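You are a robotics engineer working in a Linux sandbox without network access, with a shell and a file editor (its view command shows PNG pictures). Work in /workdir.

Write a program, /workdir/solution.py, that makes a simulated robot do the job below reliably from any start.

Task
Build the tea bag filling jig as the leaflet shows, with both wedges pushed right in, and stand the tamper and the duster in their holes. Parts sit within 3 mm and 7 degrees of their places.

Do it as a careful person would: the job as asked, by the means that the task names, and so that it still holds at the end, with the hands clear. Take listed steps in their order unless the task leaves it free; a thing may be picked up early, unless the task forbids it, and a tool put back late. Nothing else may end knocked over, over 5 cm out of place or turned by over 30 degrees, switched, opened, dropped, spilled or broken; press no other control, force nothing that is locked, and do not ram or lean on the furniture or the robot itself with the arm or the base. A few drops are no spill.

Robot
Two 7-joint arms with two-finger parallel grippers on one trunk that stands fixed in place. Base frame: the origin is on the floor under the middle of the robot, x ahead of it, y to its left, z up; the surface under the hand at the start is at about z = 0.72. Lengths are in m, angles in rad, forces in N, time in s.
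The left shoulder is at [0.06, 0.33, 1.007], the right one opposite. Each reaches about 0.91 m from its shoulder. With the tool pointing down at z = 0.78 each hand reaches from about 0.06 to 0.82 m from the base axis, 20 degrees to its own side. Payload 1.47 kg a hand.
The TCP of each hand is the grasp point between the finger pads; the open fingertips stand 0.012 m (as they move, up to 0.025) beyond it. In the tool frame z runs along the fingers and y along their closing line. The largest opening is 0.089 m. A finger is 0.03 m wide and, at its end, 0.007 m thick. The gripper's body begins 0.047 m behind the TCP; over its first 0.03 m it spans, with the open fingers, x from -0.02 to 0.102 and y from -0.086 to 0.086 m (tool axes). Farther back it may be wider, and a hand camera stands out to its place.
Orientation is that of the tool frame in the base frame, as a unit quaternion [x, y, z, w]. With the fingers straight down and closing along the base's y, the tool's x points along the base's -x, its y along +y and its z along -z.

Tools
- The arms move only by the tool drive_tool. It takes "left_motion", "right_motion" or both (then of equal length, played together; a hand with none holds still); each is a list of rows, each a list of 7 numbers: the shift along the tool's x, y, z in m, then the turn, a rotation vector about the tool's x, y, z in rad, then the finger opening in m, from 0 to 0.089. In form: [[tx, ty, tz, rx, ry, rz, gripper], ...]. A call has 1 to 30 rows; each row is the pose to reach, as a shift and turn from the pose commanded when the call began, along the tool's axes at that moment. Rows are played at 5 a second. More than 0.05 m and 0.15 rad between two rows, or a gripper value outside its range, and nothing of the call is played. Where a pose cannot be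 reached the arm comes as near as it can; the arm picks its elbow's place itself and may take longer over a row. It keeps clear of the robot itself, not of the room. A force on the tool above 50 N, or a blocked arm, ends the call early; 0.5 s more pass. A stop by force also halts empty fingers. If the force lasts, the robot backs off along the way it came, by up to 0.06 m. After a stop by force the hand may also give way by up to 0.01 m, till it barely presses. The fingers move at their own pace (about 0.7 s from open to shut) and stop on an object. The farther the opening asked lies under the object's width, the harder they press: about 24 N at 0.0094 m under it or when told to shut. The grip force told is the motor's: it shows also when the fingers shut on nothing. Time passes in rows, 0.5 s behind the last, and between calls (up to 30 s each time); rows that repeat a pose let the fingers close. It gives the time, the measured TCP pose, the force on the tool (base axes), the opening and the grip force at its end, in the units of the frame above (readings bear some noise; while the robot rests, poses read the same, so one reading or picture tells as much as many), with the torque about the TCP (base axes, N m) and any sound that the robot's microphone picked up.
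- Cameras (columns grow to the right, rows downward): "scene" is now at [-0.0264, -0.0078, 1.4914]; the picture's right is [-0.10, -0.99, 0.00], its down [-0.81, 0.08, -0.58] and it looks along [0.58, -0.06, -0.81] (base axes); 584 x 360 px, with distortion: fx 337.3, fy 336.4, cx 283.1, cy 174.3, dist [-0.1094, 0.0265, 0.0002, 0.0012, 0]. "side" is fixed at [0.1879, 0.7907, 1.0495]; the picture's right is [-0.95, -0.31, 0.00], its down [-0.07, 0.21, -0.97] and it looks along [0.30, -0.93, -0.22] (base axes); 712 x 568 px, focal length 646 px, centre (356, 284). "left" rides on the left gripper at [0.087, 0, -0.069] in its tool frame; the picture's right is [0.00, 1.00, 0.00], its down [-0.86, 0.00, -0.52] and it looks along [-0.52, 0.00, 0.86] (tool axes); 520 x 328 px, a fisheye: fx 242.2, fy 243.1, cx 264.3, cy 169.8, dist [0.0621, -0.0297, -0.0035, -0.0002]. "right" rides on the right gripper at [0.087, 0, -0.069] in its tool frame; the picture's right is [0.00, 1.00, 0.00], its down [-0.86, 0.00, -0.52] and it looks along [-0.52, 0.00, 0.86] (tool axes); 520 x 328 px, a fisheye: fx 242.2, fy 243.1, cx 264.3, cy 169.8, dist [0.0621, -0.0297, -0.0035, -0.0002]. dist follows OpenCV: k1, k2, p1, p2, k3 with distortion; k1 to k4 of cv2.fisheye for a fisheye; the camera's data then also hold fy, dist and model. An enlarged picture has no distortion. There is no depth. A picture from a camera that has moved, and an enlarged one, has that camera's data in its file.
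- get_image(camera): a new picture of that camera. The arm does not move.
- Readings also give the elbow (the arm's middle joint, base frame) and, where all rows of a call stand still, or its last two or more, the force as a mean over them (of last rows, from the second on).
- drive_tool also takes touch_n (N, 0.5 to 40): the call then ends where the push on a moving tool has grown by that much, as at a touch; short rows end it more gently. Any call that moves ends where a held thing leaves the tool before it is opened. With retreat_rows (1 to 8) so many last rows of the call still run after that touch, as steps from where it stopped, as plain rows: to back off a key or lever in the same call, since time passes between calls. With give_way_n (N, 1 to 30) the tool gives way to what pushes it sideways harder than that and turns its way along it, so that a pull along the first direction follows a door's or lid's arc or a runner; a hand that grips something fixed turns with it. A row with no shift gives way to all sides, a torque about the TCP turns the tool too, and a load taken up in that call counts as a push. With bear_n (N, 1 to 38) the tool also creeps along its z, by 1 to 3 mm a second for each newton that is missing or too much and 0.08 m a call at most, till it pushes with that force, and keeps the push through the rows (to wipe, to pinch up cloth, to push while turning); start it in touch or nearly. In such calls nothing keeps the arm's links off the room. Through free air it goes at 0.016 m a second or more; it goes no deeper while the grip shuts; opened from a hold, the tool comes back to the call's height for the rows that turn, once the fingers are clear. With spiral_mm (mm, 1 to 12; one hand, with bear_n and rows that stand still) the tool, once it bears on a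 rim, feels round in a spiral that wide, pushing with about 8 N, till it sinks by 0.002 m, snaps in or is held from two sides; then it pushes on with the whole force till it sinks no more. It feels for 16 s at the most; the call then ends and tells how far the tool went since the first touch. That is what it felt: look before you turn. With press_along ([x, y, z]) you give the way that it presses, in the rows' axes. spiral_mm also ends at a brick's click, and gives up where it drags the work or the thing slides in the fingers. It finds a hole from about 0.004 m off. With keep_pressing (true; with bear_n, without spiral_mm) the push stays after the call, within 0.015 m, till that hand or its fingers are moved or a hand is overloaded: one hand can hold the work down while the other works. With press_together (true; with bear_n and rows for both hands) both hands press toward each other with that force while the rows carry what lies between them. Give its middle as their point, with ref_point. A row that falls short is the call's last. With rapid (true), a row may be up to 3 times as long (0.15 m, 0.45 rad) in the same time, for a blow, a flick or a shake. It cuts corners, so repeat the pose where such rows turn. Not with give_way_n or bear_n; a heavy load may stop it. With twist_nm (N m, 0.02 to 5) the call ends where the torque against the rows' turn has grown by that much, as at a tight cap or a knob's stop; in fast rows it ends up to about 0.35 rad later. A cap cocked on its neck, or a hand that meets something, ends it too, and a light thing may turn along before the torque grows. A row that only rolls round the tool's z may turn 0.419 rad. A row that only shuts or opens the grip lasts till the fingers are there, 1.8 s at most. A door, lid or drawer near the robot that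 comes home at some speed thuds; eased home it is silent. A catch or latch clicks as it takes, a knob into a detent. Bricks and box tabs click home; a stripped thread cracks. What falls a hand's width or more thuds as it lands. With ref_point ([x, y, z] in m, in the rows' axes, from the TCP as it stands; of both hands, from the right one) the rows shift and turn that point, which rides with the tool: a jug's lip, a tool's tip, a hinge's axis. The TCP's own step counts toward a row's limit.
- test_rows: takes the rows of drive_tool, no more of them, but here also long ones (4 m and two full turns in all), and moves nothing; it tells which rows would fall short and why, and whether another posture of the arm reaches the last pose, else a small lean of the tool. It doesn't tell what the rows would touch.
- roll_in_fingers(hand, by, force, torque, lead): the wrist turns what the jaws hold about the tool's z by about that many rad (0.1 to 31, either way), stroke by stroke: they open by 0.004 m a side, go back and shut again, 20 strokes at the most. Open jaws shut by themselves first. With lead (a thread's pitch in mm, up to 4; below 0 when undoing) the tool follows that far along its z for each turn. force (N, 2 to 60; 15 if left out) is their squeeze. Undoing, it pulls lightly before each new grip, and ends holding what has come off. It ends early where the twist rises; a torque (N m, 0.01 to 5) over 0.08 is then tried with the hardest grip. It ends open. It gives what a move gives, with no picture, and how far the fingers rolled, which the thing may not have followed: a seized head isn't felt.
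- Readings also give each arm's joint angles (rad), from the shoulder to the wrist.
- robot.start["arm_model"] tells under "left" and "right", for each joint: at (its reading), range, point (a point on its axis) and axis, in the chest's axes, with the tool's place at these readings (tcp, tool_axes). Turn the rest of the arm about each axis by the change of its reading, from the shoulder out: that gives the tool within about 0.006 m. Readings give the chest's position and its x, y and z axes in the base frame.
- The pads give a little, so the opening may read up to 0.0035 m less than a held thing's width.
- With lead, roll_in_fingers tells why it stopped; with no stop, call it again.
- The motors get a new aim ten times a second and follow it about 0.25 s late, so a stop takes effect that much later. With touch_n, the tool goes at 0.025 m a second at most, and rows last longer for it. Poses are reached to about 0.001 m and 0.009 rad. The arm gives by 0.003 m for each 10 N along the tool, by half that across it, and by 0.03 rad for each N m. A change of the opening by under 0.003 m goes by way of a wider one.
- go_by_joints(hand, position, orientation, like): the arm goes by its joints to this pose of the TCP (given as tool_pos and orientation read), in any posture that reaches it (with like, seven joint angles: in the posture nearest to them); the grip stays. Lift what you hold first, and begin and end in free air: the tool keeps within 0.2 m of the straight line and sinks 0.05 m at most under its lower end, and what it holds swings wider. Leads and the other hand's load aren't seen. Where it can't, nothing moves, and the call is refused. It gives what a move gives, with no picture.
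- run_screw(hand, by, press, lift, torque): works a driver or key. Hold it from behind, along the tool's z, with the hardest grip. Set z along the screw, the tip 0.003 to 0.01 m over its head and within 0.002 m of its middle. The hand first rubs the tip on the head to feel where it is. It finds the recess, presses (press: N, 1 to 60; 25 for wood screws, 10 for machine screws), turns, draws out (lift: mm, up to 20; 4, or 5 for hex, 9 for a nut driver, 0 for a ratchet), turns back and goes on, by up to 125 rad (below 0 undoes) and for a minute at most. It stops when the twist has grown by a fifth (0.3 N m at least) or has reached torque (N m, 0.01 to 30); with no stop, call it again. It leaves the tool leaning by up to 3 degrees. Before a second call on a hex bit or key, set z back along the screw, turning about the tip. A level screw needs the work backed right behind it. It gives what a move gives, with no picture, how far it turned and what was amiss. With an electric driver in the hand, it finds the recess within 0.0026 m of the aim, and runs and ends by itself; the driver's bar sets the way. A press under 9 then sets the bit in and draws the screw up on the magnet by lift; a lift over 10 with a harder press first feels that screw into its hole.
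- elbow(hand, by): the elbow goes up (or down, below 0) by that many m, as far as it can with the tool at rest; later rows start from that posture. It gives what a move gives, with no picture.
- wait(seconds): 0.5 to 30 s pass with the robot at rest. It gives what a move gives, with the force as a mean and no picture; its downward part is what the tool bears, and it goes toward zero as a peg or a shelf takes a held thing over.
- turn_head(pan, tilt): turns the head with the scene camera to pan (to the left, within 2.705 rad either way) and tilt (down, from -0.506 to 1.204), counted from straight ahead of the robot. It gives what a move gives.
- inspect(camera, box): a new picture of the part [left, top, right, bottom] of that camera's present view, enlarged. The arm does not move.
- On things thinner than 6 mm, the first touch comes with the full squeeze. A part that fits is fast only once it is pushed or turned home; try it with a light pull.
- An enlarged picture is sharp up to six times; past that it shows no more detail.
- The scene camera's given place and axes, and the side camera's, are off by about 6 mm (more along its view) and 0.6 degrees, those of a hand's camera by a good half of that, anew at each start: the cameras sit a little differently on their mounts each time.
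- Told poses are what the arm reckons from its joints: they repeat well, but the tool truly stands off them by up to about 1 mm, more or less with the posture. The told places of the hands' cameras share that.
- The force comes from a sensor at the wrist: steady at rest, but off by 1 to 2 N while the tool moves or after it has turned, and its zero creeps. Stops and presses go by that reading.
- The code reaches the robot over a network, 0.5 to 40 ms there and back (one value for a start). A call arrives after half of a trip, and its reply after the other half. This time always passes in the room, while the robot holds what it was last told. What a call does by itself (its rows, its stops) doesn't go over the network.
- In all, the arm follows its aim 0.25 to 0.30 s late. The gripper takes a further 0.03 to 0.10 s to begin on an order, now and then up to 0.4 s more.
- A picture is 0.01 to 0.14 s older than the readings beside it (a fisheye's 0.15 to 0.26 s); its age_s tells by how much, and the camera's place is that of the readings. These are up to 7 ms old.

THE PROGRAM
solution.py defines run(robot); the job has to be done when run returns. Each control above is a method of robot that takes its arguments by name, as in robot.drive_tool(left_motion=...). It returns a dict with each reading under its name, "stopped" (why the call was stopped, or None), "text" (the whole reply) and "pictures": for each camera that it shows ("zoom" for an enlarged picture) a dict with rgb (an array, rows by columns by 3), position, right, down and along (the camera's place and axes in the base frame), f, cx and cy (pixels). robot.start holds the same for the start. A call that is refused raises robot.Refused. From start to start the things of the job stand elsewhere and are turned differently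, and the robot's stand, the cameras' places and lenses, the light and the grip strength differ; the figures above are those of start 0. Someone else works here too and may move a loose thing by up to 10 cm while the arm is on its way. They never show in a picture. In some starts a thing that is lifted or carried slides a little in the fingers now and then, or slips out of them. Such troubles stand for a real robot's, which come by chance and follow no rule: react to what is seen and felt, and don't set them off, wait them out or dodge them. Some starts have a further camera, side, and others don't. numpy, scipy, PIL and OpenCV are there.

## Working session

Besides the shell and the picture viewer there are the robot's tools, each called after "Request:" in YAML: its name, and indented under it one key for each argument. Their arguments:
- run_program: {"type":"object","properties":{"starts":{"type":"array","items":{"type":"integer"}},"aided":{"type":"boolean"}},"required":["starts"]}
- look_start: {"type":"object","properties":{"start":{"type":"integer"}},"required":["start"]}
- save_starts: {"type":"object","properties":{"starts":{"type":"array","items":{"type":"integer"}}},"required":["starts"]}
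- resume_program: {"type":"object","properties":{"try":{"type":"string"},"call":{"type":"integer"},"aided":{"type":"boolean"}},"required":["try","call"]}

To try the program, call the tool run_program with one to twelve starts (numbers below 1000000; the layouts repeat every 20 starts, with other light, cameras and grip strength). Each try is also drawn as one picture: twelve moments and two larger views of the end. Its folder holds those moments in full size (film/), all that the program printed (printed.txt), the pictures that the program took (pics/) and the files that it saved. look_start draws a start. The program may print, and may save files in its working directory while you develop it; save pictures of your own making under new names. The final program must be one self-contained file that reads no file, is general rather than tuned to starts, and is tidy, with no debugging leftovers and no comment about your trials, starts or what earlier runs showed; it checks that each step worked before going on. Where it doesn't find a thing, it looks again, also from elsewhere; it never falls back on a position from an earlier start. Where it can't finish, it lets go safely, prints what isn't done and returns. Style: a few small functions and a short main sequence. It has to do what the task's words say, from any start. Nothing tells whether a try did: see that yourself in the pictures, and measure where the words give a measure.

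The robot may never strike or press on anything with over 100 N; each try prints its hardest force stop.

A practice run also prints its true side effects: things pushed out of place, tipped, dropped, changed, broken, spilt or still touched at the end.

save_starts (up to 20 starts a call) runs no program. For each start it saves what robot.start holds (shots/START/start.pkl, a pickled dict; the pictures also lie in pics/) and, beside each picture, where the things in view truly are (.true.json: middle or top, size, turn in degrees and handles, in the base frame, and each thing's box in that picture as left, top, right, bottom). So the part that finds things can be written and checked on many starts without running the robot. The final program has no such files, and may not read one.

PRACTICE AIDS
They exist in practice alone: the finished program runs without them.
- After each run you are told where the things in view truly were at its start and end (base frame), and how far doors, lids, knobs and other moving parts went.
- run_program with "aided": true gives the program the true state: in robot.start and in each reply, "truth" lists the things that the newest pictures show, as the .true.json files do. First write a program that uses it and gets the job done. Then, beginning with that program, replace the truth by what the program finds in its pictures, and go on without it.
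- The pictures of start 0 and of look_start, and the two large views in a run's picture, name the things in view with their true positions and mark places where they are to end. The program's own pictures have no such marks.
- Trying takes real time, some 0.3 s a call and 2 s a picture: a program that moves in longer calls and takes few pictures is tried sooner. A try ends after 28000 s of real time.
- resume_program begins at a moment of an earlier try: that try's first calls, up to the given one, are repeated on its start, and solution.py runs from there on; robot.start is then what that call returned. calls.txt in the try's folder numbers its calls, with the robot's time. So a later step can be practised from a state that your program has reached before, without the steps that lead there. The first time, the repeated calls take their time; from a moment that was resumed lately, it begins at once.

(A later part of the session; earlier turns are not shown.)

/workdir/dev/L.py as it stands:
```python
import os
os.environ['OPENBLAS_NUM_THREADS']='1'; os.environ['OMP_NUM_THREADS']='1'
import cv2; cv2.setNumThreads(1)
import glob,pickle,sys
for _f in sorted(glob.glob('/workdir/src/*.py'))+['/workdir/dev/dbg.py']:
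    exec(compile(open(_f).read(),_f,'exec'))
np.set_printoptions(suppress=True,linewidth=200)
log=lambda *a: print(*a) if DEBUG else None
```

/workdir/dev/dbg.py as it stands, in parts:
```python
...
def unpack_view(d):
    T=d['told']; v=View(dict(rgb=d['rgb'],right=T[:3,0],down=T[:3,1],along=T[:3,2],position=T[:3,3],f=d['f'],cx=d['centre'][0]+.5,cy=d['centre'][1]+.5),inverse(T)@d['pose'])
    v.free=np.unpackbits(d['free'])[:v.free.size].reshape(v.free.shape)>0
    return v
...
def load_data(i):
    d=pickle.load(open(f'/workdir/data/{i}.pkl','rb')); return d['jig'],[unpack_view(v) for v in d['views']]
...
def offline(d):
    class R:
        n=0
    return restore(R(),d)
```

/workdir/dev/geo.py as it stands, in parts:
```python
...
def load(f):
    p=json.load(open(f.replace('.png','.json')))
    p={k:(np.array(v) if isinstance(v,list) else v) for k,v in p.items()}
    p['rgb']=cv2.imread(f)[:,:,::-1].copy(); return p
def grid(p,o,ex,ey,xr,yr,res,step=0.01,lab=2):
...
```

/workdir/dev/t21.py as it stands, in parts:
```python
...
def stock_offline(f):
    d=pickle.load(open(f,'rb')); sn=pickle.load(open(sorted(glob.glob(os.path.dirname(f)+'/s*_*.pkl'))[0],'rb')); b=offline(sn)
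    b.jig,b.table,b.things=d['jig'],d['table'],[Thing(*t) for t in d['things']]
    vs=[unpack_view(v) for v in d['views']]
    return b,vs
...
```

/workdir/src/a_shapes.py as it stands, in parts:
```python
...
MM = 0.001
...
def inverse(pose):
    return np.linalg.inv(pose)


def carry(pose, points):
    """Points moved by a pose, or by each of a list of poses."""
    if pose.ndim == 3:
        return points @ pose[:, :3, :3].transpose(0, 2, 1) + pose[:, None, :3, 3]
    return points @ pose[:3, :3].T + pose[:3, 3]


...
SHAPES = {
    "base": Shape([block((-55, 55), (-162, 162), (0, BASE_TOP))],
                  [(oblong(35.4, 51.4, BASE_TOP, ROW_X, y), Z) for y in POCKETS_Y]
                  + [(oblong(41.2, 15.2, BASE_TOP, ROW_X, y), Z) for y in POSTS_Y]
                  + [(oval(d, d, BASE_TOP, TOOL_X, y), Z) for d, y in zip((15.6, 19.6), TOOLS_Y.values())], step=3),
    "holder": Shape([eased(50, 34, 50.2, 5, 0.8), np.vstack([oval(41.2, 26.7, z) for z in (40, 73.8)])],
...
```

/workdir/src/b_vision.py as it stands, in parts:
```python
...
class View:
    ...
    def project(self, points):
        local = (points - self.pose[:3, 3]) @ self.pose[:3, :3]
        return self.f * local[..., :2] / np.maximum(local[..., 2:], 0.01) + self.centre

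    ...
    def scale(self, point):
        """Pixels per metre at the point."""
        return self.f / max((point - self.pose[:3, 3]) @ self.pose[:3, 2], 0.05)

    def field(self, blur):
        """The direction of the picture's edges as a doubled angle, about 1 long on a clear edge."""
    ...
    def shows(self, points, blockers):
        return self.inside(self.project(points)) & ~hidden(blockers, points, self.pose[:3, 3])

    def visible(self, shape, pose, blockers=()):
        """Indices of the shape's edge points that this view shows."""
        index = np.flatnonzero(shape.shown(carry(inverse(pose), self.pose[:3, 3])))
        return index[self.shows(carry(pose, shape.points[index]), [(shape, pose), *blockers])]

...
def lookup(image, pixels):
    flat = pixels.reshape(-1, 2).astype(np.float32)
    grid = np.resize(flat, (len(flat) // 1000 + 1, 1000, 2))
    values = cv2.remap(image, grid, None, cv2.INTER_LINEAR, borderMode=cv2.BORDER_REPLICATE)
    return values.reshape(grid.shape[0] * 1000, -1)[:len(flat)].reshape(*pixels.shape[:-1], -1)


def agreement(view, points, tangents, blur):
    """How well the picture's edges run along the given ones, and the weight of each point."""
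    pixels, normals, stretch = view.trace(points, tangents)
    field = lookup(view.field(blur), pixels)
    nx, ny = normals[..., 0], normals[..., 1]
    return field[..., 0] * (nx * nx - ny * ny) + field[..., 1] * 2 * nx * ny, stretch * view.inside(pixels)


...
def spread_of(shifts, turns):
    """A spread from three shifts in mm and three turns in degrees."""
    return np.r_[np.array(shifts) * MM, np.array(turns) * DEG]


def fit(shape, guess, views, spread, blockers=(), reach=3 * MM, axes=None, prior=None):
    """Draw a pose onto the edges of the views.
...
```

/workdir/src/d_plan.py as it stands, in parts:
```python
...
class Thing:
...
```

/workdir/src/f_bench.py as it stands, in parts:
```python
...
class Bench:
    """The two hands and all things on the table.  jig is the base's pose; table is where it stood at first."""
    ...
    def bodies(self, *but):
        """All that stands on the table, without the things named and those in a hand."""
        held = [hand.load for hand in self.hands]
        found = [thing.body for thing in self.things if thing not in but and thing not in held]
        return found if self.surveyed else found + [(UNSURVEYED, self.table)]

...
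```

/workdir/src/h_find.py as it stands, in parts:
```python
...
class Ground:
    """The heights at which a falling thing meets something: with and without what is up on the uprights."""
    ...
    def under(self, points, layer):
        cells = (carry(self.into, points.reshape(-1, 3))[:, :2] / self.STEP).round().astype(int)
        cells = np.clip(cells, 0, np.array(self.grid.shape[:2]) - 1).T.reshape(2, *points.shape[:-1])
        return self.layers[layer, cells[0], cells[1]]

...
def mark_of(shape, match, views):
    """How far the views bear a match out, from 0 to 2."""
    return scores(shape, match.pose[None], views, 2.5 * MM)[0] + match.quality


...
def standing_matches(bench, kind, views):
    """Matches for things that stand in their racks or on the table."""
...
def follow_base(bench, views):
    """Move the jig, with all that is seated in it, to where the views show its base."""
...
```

```bash
cd /workdir; cp -r src src_old3; ls runs/017_start1 | grep -v '^k' | tr '\n' ' '; echo; ls runs/017_start6 | grep -v '^k'| tr '\n' ' '; echo; cat dev/t18.py; cat dev/lg.sh dev/sv.py dev/ov.py dev/mkres.py
```

```text
calls.txt film film.png log.txt pics printed.txt s044_holder.pkl s070_holder.pkl s096_holder.pkl s122_holder.pkl s150_upright.pkl s176_upright.pkl s218_upright.pkl s253_upright.pkl s288_upright.pkl s323_upright.pkl s358_upright.pkl s393_upright.pkl s428_upright.pkl s463_upright.pkl s498_upright.pkl s533_upright.pkl s568_upright.pkl solution.py v044.pkl v218.pkl v253.pkl v288.pkl v323.pkl v358.pkl v393.pkl v428.pkl v463.pkl v498.pkl v533.pkl v568.pkl v603.pkl 
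calls.txt film film.png log.txt pics printed.txt s042_holder.pkl s068_holder.pkl s095_holder.pkl s122_holder.pkl s155_upright.pkl s183_upright.pkl s210_bar.pkl s237_wedge.pkl s283_wedge.pkl s310_wedge.pkl s322_wedge.pkl s349_wedge.pkl s362_funnel.pkl s406_funnel.pkl s432_funnel.pkl s459_funnel.pkl s486_funnel.pkl s527_funnel.pkl s562_funnel.pkl s597_funnel.pkl s632_funnel.pkl s667_funnel.pkl s702_funnel.pkl s737_funnel.pkl s772_funnel.pkl s807_funnel.pkl solution.py v042.pkl v283.pkl v406.pkl v527.pkl v562.pkl v597.pkl v632.pkl v667.pkl v702.pkl v737.pkl v772.pkl v807.pkl v842.pkl 
exec(open('/workdir/dev/L.py').read())
# plan whole builds offline from the true layouts, including routes
class Fake:
    Refused=KeyError
for i in map(int,sys.argv[1:]):
    st=pickle.load(open(f'shots/{i}/start.pkl','rb')); R=Fake(); R.start=st
    b=Bench(R); b.jig,vs=load_data(i); b.table=b.jig; b.surveyed=True; b.things=[Thing('base',b.jig)]
    if os.path.exists(f'data/things{i}.pkl'): b.things=[Thing(*t) for t in pickle.load(open(f'data/things{i}.pkl','rb'))]
    else:
        for kind in LOOKS: find(b,kind,vs,rests(kind)[:1])
        pickle.dump([(t.kind,t.pose) for t in b.things],open(f'data/things{i}.pkl','wb'))
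    out=[]; t0=time.time()
    for n in range(25):
        step=next(open_steps(b),None)
        if step is None: break
        if step[1] is pinch_home: step[2].locked=True; continue
        kind,seat=step[2:]; things=b.loose(kind)
        plan=cheapest(direct(b,t,seat) for t in things); tag=''
        if not plan:
            t=time.time(); plan=next(filter(None,make_way(b,things,seat)),None); tag=f'WAY({time.time()-t:.0f}s)'
            if not plan: out.append('STUCK '+kind); break
        h=plan.hand; s=f"{tag}{plan.thing.kind[:2]}{h.name[0].upper()}{plan.cost:.1f}"
        h.aim=plan.up.tool; b.readings[h.name+'_joint angles']=h.joints.solve(h.aim[None])[0][0]; b.readings[h.name+'_finger_gap']=plan.grip.width
        h.load,h.grasp=plan.thing,inverse(plan.grip.tool); k=plan.thing.kind
        goal=shifted(plan.down.tool,Z*0.025) if tag else shifted(plan.down.tool,Z*0.02+(seat[:3,0] if k=='wedge' else Z)*(DEPTHS.get(k,0.016)+0.003))
        if not(tag and k=='bar'):
            try:
                r=b.route(h,goal); s+='v'*(len(r)-2)+(f"^{max(p[2,3] for p,_ in r)-0.72:.2f}" if len(r)>2 else '')
            except Trouble: s+='NOROUTE'; r=[0]*3
            if len(r)>2 and os.environ.get('WHY'):
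                A,B=b.lifts(h,h.aim,h.reading('joint angles')),b.lifts(h,goal); print(s,'lifts',len(A),len(B),np.round(h.aim[:3,3],2),np.round(goal[:3,3],2))
                if A and B:
                  for a,c in ((A[0],B[0]),(A[-1],B[-1])):
                    path=np.linspace(a[1],c[1],11); P=h.joints.forward(path)[0]; t,w=b.room(h,P,path)
                    print('   ',np.round(a[1],2),np.round(c[1],2),'\n     t',np.round(t*1000).astype(int),'w',np.round(w*1000).astype(int),'l',np.round(link_room(h.joints,path,b.walls(h))*1000).astype(int))
        h.load=None; plan.thing.pose=plan.down.part; out.append(s)
    print(i,*out,f'{time.time()-t0:.0f}s',flush=True)
#!/bin/bash
# compact log: drop joint angles
sed -e 's/ q\[[^]]*\]//' -e 's/the commanded pose is now.*//' -e 's/\.0\([],]\)/\1/g' -e 's/, / /g' -e 's/  */ /g' runs/$1/log.txt | cut -c1-${2:-200}
exec(open('/workdir/dev/L.py').read())
# usage: sv.py out vNNN.pkl x y z(world m) [radius mm]  -> crops of all views round a point
d=pickle.load(open(sys.argv[2],'rb')); p=np.array(list(map(float,sys.argv[3:6]))); r=float(sys.argv[6])/1000 if len(sys.argv)>6 else 0.09
ims=[]
for v in map(unpack_view,d['views']):
    c=v.project(p); R=int(r*v.scale(p))
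    if not v.inside(c[None])[0]: continue
    im=cv2.copyMakeBorder(v.rgb.astype(np.uint8)[:,:,::-1],R,R,R,R,cv2.BORDER_CONSTANT); c=c.astype(int)
    ims.append(im[c[1]:c[1]+2*R,c[0]:c[0]+2*R])
sheet(ims,min(4,len(ims)),(340,340),'v/'+sys.argv[1]+'.png'); print(len(ims))
exec(open('/workdir/dev/L.py').read())
# usage: ov.py out files...   raw + overlay crops
ims=[]
for f in sys.argv[2:]:
    d=pickle.load(open(f,'rb')); bl=[(SHAPES[k],p) for k,p,s in d['things'] if np.abs(p-d["pose"])[:3,3].max()>0.012 or k!=d["kind"]]
    for v in map(unpack_view,d['views']):
        sh=SHAPES[d['kind']]
        px=v.project(carry(d['pose'],sh.corners)); lo=np.maximum(px.min(0)-25,0).astype(int); hi=(px.max(0)+25).astype(int)
        z=max(1,min(4,480/(hi-lo).max()))
        im=draw(v,[(sh,d['pose'])],z,bl); m=cv2.resize((~v.free).astype(np.uint8),im.shape[1::-1],interpolation=cv2.INTER_NEAREST)>0
        im[m]=(im[m]*0.7+np.array([0,0,70])).astype(np.uint8)
        l,h=(lo*z).astype(int),(hi*z).astype(int)
        ims.append(im[l[1]:h[1],l[0]:h[0]])
sheet(ims,min(4,len(ims)),(400,420),'v/'+sys.argv[1]+'.png')
# usage: mkres.py snapshot.pkl  -> dev/x_state.py
import sys,base64,zlib,pickle
d=pickle.load(open(sys.argv[1],'rb')); d['start']={k:v for k,v in d['start'].items()}
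open('/workdir/dev/x_state.py','w').write("\nimport base64,zlib\nSTATE=pickle.loads(zlib.decompress(base64.b64decode(%r)))\n"%base64.b64encode(zlib.compress(pickle.dumps(d))).decode())
print('call',d['n'])
```

```bash
cd /workdir; cat > dev/t23.py <<'E'
exec(open('/workdir/dev/L.py').read())
def stock_offline(f):
    D=os.path.dirname(f)
    d=pickle.load(open(f,'rb')); sn=pickle.load(open(sorted(glob.glob(D+'/s*_*.pkl'))[0],'rb')); b=offline(sn)
    first=([unpack_view(v) for v in pickle.load(open(sorted(glob.glob(D+'/v*.pkl'))[0],'rb'))['views']],[t.body for t in b.things])
    b.jig,b.table,b.things=d['jig'],d['table'],[Thing(*t) for t in d['things']]
    return b,[unpack_view(v) for v in d['views']],first
def unexplained(view,bodies):
    known = np.zeros(view.free.shape, np.uint8)
    for shape, pose in bodies:
        for pixel in view.project(carry(pose, shape.points[view.visible(shape, pose, bodies)])):
            cv2.circle(known, pixel.round().astype(int), 1 + int(2 * MM * view.scale(pose[:3, 3])), 1, -1)
    return np.linalg.norm(view.field(1), axis=2) ** 2 * (known == 0) * view.free
def clutter(views,bodies,places,radius,jig):
    found=[]
    for view in views:
        density = lookup(cv2.GaussianBlur(unexplained(view,bodies), (0, 0), 0.35 * radius * view.scale(jig[:3,3])), view.project(places))[:, 0]
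        found.append(np.where(view.shows(places, bodies), density, np.nan))
    return np.array(found)
for f,kind in (('runs/017_start1/v218.pkl','upright'),('runs/017_start3/v531.pkl','funnel'),('runs/017_start6/v527.pkl','funnel'),('runs/017_start6/v283.pkl','wedge')):
    b,vs,first=stock_offline(f); b.surveyed=True
    follow_base(b,vs)
    b.things=[t for t in b.things if t.kind=='base' or fit(SHAPES[t.kind], t.pose, vs, spread_of((2, 2, 1), (1, 1, 2)), b.bodies(t)).quality>0.55]
    g=Ground(b); grid = g.grid[::4, ::4].reshape(-1, 3); layers = np.repeat((0, 1), len(grid)); places = np.tile(grid, (2, 1)); places[:, 2] = g.under(places, layers) + 0.012
    r=SHAPES[kind].radius
    A=clutter(vs,b.bodies(),places,r,b.jig); B=clutter(*first,places,r,b.jig)
    print(f,len(vs),len(first[0]),[round(np.abs(u.told-v.told).max(),3) for u,v in zip(vs,first[0])])
    def mean(F): return np.nansum(F,axis=0)/(np.isfinite(F).sum(axis=0)+1)
    V={'now':mean(np.sqrt(A)),'diff':mean(np.sqrt(A))-mean(np.sqrt(B)),'difflin':mean(A)-mean(B)}
    if len(A)==len(B): V['pair']=mean(np.sqrt(np.maximum(A-np.nan_to_num(B),0)))
    ims=[]
    for n,m in V.items():
        im=np.maximum(*m.reshape(2,*g.grid[::4,::4].shape[:2]))[::-1,::-1]; ims.append(cv2.applyColorMap(np.uint8(np.clip(im/im.max(),0,1)*255),cv2.COLORMAP_JET))
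        m=m.copy(); out=[]
        for _ in range(5):
            k=m.argmax(); out.append(f"{np.round(carry(inverse(b.jig),places[k])*1000).astype(int)}{m[k]:.2f}"); m[np.linalg.norm(places-places[k],axis=1)<max(r,0.04)]=0
        print('  ',n,*out)
E
time python dev/t23.py; grep -A12 -i 'strange' /dev/null
```

```text
runs/017_start1/v218.pkl 12 13 [np.float64(0.0), np.float64(0.0), np.float64(0.0), np.float64(0.002), np.float64(0.002), np.float64(0.006), np.float64(0.17), np.float64(0.651), np.float64(0.817), np.float64(0.188), np.float64(2.0), np.float64(0.172)]
   now [  78 -252   12]0.59 [  78 -116   12]0.58 [  78 -324   12]0.57 [ 30 -84  95]0.57 [-34  68  36]0.57
   diff [-170   20   12]0.36 [ -34 -308   12]0.35 [-210 -140   12]0.26 [ -50 -380   12]0.26 [-34  76  36]0.22
   difflin [-34  68  36]0.23 [ -34 -308   12]0.15 [-170   20   12]0.15 [-18 -36  36]0.10 [ -18 -108   36]0.09
runs/017_start3/v531.pkl 11 13 [np.float64(0.0), np.float64(0.0), np.float64(0.0), np.float64(0.005), np.float64(0.004), np.float64(0.005), np.float64(0.173), np.float64(0.643), np.float64(0.817), np.float64(2.0), np.float64(1.984)]
   now [ -2 260  41]0.67 [  70 -252   36]0.59 [-10 -36  36]0.58 [-18  20  36]0.58 [ 78 340  12]0.58
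   diff [ 14 228  41]0.56 [-90 260  37]0.51 [ -10 -308   12]0.42 [  62 -196   12]0.39 [-218 -140   12]0.30
   difflin [ 14 228  41]0.37 [-90 260  37]0.30 [-18  20  36]0.28 [-18  84  36]0.26 [-18 -84  36]0.24
runs/017_start6/v527.pkl 13 13 [np.float64(0.0), np.float64(0.0), np.float64(0.0), np.float64(0.002), np.float64(0.003), np.float64(0.002), np.float64(0.002), np.float64(0.004), np.float64(0.008), np.float64(0.003), np.float64(0.006), np.float64(0.006), np.float64(0.005)]
   now [-42 -84  36]0.65 [-18 -36  36]0.63 [  78 -268   12]0.62 [ 46 -92 159]0.59 [ 78 340  12]0.58
   diff [ 38 308  41]0.48 [-82 -28  12]0.44 [-90 -84  12]0.42 [-66 364  41]0.40 [-82  52  12]0.38
   difflin [-34 -84  36]0.37 [-26 -28  36]0.32 [ 38 308  41]0.29 [-82 -28  12]0.21 [-90 -84  12]0.20
   pair [-34 -84  36]0.58 [-26 -28  36]0.54 [ 38 308  41]0.48 [-82 -28  12]0.44 [-18  28  36]0.42
runs/017_start6/v283.pkl 13 13 [np.float64(0.0), np.float64(0.0), np.float64(0.0), np.float64(0.002), np.float64(0.002), np.float64(0.003), np.float64(0.002), np.float64(0.001), np.float64(0.006), np.float64(0.007), np.float64(0.007), np.float64(0.152), np.float64(0.008)]
   now [-170   84   12]0.69 [  78 -292   12]0.65 [  78 -388   12]0.65 [ 14 292  90]0.65 [  62 -260   36]0.63
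   diff [-170   84   12]0.53 [-130   76   12]0.49 [-26  -4  36]0.42 [ -18 -100   36]0.41 [-18 108  36]0.40
   difflin [-170   84   12]0.51 [-18 100  36]0.34 [-18  -4  36]0.34 [ -18 -100   36]0.33 [-18  36  36]0.33
   pair [-170   84   12]0.67 [-18 -12  36]0.55 [-18 100  36]0.54 [-18  28  36]0.54 [ -18 -100   36]0.53
real	0m47.558s
user	0m45.984s
sys	0m0.894s
```

```bash
cd /workdir; cat runs/017_start3/printed.txt | head -20; dev/lg.sh 017_start3 170 | awk '/SETBACK/{c++} c>=1' | head -60
```

```text
Setback: the upright does not go in.
Setback: the left hand was stopped on its way (stopped (left hand): the held thing left the tool; the commanded pose is now the measured one).
Setback: no funnel is to be seen.
Setback: no funnel is to be seen.
Setback: no funnel is to be seen.
Setback: no funnel is to be seen.
Setback: no funnel is to be seen.
Setback: no funnel is to be seen.
Setback: no funnel is to be seen.
Setback: no funnel is to be seen.
Setback: no funnel is to be seen.
Setback: no funnel is to be seen.
Not done: funnel to be set in, tamper to be set in, duster to be set in.
SETBACK the upright does not go in
 #208 315s r drive [-0.6 -0.2 -80 -0 0 0 2] -> [608.2 -254.4 943.4] F[0 0.2 -0.4] g14.0 
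 #209 318s r go_by -> [460.3 -455.2 857.1] F[0 0.4 -0.4] g14.0 
 held [0.2 1.1 5.6] [ 0.26 0.51 -0.16] 0.98 0.66
 #212 322s r drive [-0.7 -0.6 26.9 -6.9 -4.6 5.1 2] {'touch_n': 3} -> [460 -456.7 836.2] F[-0.2 -0.2 -0.4] g14.0 stopped in row 2 (right hand): the force on the tool chan
 #213 323s r drive [0 -0.6 200 0 -0 0 2] {'touch_n': 3} -> [460.1 -456.5 836.2] F[0.2 0 0.2] g14.0 stopped in row 1 (right hand): the force on the tool changed by as much
 #214 324s r drive [0 0 0 0 0 0 24] -> [460.4 -456.6 836.2] F[0.1 0 0.4] g24.4 
 #215 326s r drive [-0 0.2 -80 0 -0 0 24] -> [459.9 -456 916.5] F[0.3 0.1 0] g24.4 
 #216 327s r drive [-0 0.1 -20 0 -0 0 24] -> [459.7 -456 936.7] F[-0.2 -0.1 -0.1] g24.4 
 #217 329s r go_by -> [260.1 -439.7 1060] F[0.6 0 -0.1] g24.4 
 #221 333s l go_by -> [400.3 76.1 1052] F[0.2 -0.4 -0.2] g88.9 
 #224 336s l go_by -> [508.7 23.1 1052.7] F[1.7 -1.8 -0.9] g88.9 
 #227 340s l go_by -> [598 -178.6 965.9] F[2.2 -2.1 -0.7] g88.9 
 #230 346s l go_by -> [588.8 -7.9 957] F[1.8 -2.1 -1.7] g88.9 
 #233 349s l go_by -> [489 166.5 1052] F[1.5 -1.8 -1.2] g88.9 
 #236 354s l go_by -> [260 380.3 1060.4] F[2.8 -2.7 -2] g88.9 
 #237 357s r go_by -> [418.1 -270.9 1051.4] F[-0.2 0.3 0.2] g24.4 
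 #240 360s r go_by -> [509.5 -253.1 1051.8] F[0.4 0 -0.1] g24.4 
 #243 363s r go_by -> [588.5 -6.3 956.4] F[0.2 0 -0.2] g24.4 
 #246 368s r go_by -> [588.6 -222.3 956.9] F[0.1 0 0.1] g24.4 
 #249 371s r go_by -> [489.7 -395.5 1052.4] F[0.3 0.6 0.7] g24.4 
 base 0.8 [-0. -0.3 -0.1] [ 0. -0.01 -0.01]
 stock bar False 0.95 1.86 [-0. -0.1 -0. ] [-0.04 -0.01 -0. ]
 stock tool rack False 0.87 1.64 [-1.5 -0.4 -0.3] [ 0.34 -0.19 -1.2 ]
 stock funnel rack False 0.89 1.56 [-0.1 0. -0.1] [0.2 0.13 0.08]
 stock upright False 0.8 1.46 [ 0.1 -0.1 -0. ] [ 0. 0. -0.09]
 stock upright False 0.83 1.45 [ 0.6 -0.1 1.6] [-0.35 0.02 1.45]
 stock holder True 0.82 1.45 [0.3 0.7 0.7] [ 0.48 -0.06 0.43]
 stock holder True 0.81 1.45 [0.7 0.1 0.4] [ 0.04 -0.48 0.28]
 stock holder True 0.84 1.51 [-0.1 0.3 1.1] [0.13 0.13 0.23]
 stock holder True 0.82 1.45 [0.6 0.5 0.8] [ 0.28 -0.03 -0.45]
 stock tamper False 0.69 1.09 [ 0.1 0.2 -0.1] [-0.03 0. -0. ]
 stock funnel False 0.87 1.66 [-0.2 -0.1 -0.1] [-0.17 0.04 -0.03]
 stock funnel False 0.78 1.49 [-0. -0. -0.3] [ 0.03 0.1 -0.07]
 stock funnel False 0.77 1.43 [-0.2 -0.3 -0. ] [-0.2 0.13 -0.04]
 stock funnel False 0.76 1.47 [-0.2 -0.3 -0.1] [-0.19 0.23 -0.01]
 stock wedge False 0.95 1.58 [-0. 0. -0.] [-0.06 -0.11 0.04]
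 stock wedge False 0.83 1.5 [ 0.1 -0.3 -0.5] [-0.03 -0.2 0.06]
 find duster 1.05 10 [ 41.9 -383.1 3.3] [ 0.35 -0.2 0.11]
 find duster 0.54 10 [ 4.480e+01 -3.285e+02 1.000e-01] [ 0.02 -0.01 -2.02]
 find tamper 1.1 10 [ 41.7 -328.3 3.9] [-0.01 -0.05 1. ]
 find tamper 1.09 -6 [ 16.8 -254.2 7. ] [ 68.73 65.89 -72.54]
 find tamper 1.07 -6 [ 16.8 -239. 7. ] [ 68.68 65.93 -72.48]
 find tamper 1.07 -7 [ 17.2 -283.7 7. ] [ 69.34 65.5 -73.17]
 find tamper 1.03 -7 [ 16.5 -217.3 7. ] [ 68.12 66.3 -71.88]
 find tamper 0.94 -2 [ 4.250e+01 -3.286e+02 2.000e-01] [-0.01 0.02 -1.22]
 find tamper 0.73 -2 [-73.7 -8.6 7.1] [ 68.64 65.92 -72.48]
 find tamper 0.69 -6 [-1.286e+02 -3.180e+02 1.000e-01] [0. 0.01 0.2 ]
 find tamper 0.49 10 [ 5.700e+00 -2.194e+02 1.000e-01] [-0. -0.03 -0.13]
 find tamper 0.47 -7 [-1.226e+02 -3.298e+02 1.000e-01] [-0. 0.01 0.13]
 find tamper 0.45 -4 [-1.996e+02 4.810e+01 1.000e-01] [-0.01 0. -0.01]
PLAN upright [ 20. -140. 8.] [-0. 0. 90.] ('right' np.float64(0.37))
 #252 392s r drive [0 0 0 0 0 0 30] -> [489.4 -395 1051.4] F[-0.2 0.4 0.6] g30.4 
 #253 393s r go_by -> [461 -455 906.9] F[0.2 -0.3 0.2] g30.4 
pick upright right moved [ 0.9 -2.6 -1. ] [-0.29 -0.21 -0.29] 0.93 0.93
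 #256 398s r drive [-2.1 0.9 70.7 -2.2 -6.3 0.1 30] {'touch_n': 5} -> [459.5 -452.4 836] F[0.2 0.3 0.2] g30.4 
 #257 400s r drive [0 0 0 0 0 0 2] -> [459.2 -453.2 836.2] F[0 -0.1 0.3] g14.0 
 #258 401s r drive [-0.2 0 -40 -0 0 -0 2] -> [459.5 -453.2 875.8] F[0.1 0.2 -0.7] g14.0 
 #259 403s r go_by -> [609.2 -254.9 944.3] F[-0.3 -0.3 -0.6] g14.0 
 #260 404s r drive [-0 0 60 -0 -0 0 2] -> [609.5 -255.4 883.7] F[-0.1 -0.2 -0.4] g14.0 
```

```bash
cd /workdir; cat > dev/t24.py <<'E'
exec(open('/workdir/dev/L.py').read())
from copy import copy
def unexplained(view,bodies):
    known = np.zeros(view.free.shape, np.uint8)
    for shape, pose in bodies:
        for pixel in view.project(carry(pose, shape.points[view.visible(shape, pose, bodies)])):
            cv2.circle(known, pixel.round().astype(int), 1 + int(2 * MM * view.scale(pose[:3, 3])), 1, -1)
    v=copy(view); v.free=view.free&(known==0); return v
def vis_mark(shape,pose,views,bodies):
    a=w=0
    for v in views:
        i=v.visible(shape,pose,bodies)
        if len(i)<5: continue
        m,wt=agreement(v,carry(pose,shape.points[i]),shape.tangents[i]@pose[:3,:3].T,1); wt=wt*shape.lengths[i]
        a+=np.sum(m*wt); w+=wt.sum()
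    return a/(w+1e-9)
class Fake: Refused=KeyError
rows=[]
for i in map(int,sys.argv[2:]):
    st=pickle.load(open(f'shots/{i}/start.pkl','rb')); R=Fake(); R.start=st
    b=Bench(R); b.jig,vs=load_data(i); b.table=b.jig; b.surveyed=True
    T=[Thing(*t) for t in pickle.load(open(f'data/things{i}.pkl','rb'))]
    for kind in ('upright','holder','duster','tamper','funnel','wedge'):
        mine=[t for t in T if t.kind==kind]; gone=mine[0]; b.things=[t for t in T if t is not gone]; sh=SHAPES[kind]
        us=[unexplained(v,b.bodies()) for v in vs]
        ms=standing_matches(b,kind,us)
        for mk,p in ms:
            mid=carry(p,sh.middle); ok=np.linalg.norm(mid-gone.middle)<0.003
            if not ok and any(np.linalg.norm(mid-t.middle)<0.012 for t in mine): continue
            m=fit(sh,p,us,spread_of((.1,.1,.1),(.1,.1,.1)),b.bodies()); m0=fit(sh,p,vs,spread_of((.1,.1,.1),(.1,.1,.1)),b.bodies())
            rows.append((i,kind,ok,mark_of(sh,m0,vs),mk,m.quality,vis_mark(sh,p,us,b.bodies()),m.seen))
pickle.dump(rows,open(sys.argv[1],'wb'))
E
(python dev/t24.py /tmp/a.pkl 0 1 2 3 4 5 &  python dev/t24.py /tmp/b.pkl 6 7 8 9 10 11; wait); python - <<'E'
import pickle,numpy as np
R=pickle.load(open('/tmp/a.pkl','rb'))+pickle.load(open('/tmp/b.pkl','rb'))
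for k in ('upright','holder','duster','tamper','funnel','wedge'):
    T={}
    for r in R:
        if r[1]==k and r[2]: T[r[0]]=max(T.get(r[0],(0,0)),r[3:],key=lambda x:x[1])
    t=np.array(list(T.values())); f=np.array([r[3:] for r in R if r[1]==k and not r[2]]).reshape(-1,5)
    t=np.c_[t,t[:,2]+t[:,3]]; f=np.c_[f,f[:,2]+f[:,3]]
    print(k,len(t),'true min',t.min(0).round(2),'med',np.median(t,0).round(2),'false max',f.max(0).round(2) if len(f) else None)
E
```

```text
upright 12 true min [1.4  1.42 0.8  0.65 0.89 1.45] med [1.57 1.57 0.89 0.72 0.99 1.61] false max [0.8  0.81 0.54 0.34 1.   0.85]
holder 12 true min [1.48 1.5  0.79 0.79 0.85 1.59] med [1.56 1.58 0.86 0.82 0.9  1.69] false max [0.78 0.79 0.46 0.35 0.98 0.81]
duster 12 true min [1.18 1.17 0.76 0.53 0.56 1.38] med [1.28 1.25 0.86 0.58 0.6  1.43] false max [0.6  0.43 0.48 0.09 0.52 0.42]
tamper 12 true min [1.3  1.33 0.78 0.76 0.62 1.59] med [1.48 1.49 0.88 0.81 0.64 1.71] false max [0.99 0.78 0.57 0.34 0.89 0.75]
funnel 12 true min [1.42 1.44 0.7  0.77 0.76 1.5 ] med [1.54 1.55 0.8  0.83 0.93 1.63] false max [0.77 0.69 0.49 0.32 0.96 0.72]
wedge 12 true min [1.3  1.29 0.73 0.63 0.97 1.36] med [1.6  1.6  0.92 0.75 0.99 1.65] false max [0.96 0.98 0.54 0.62 0.68 1.16]
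```

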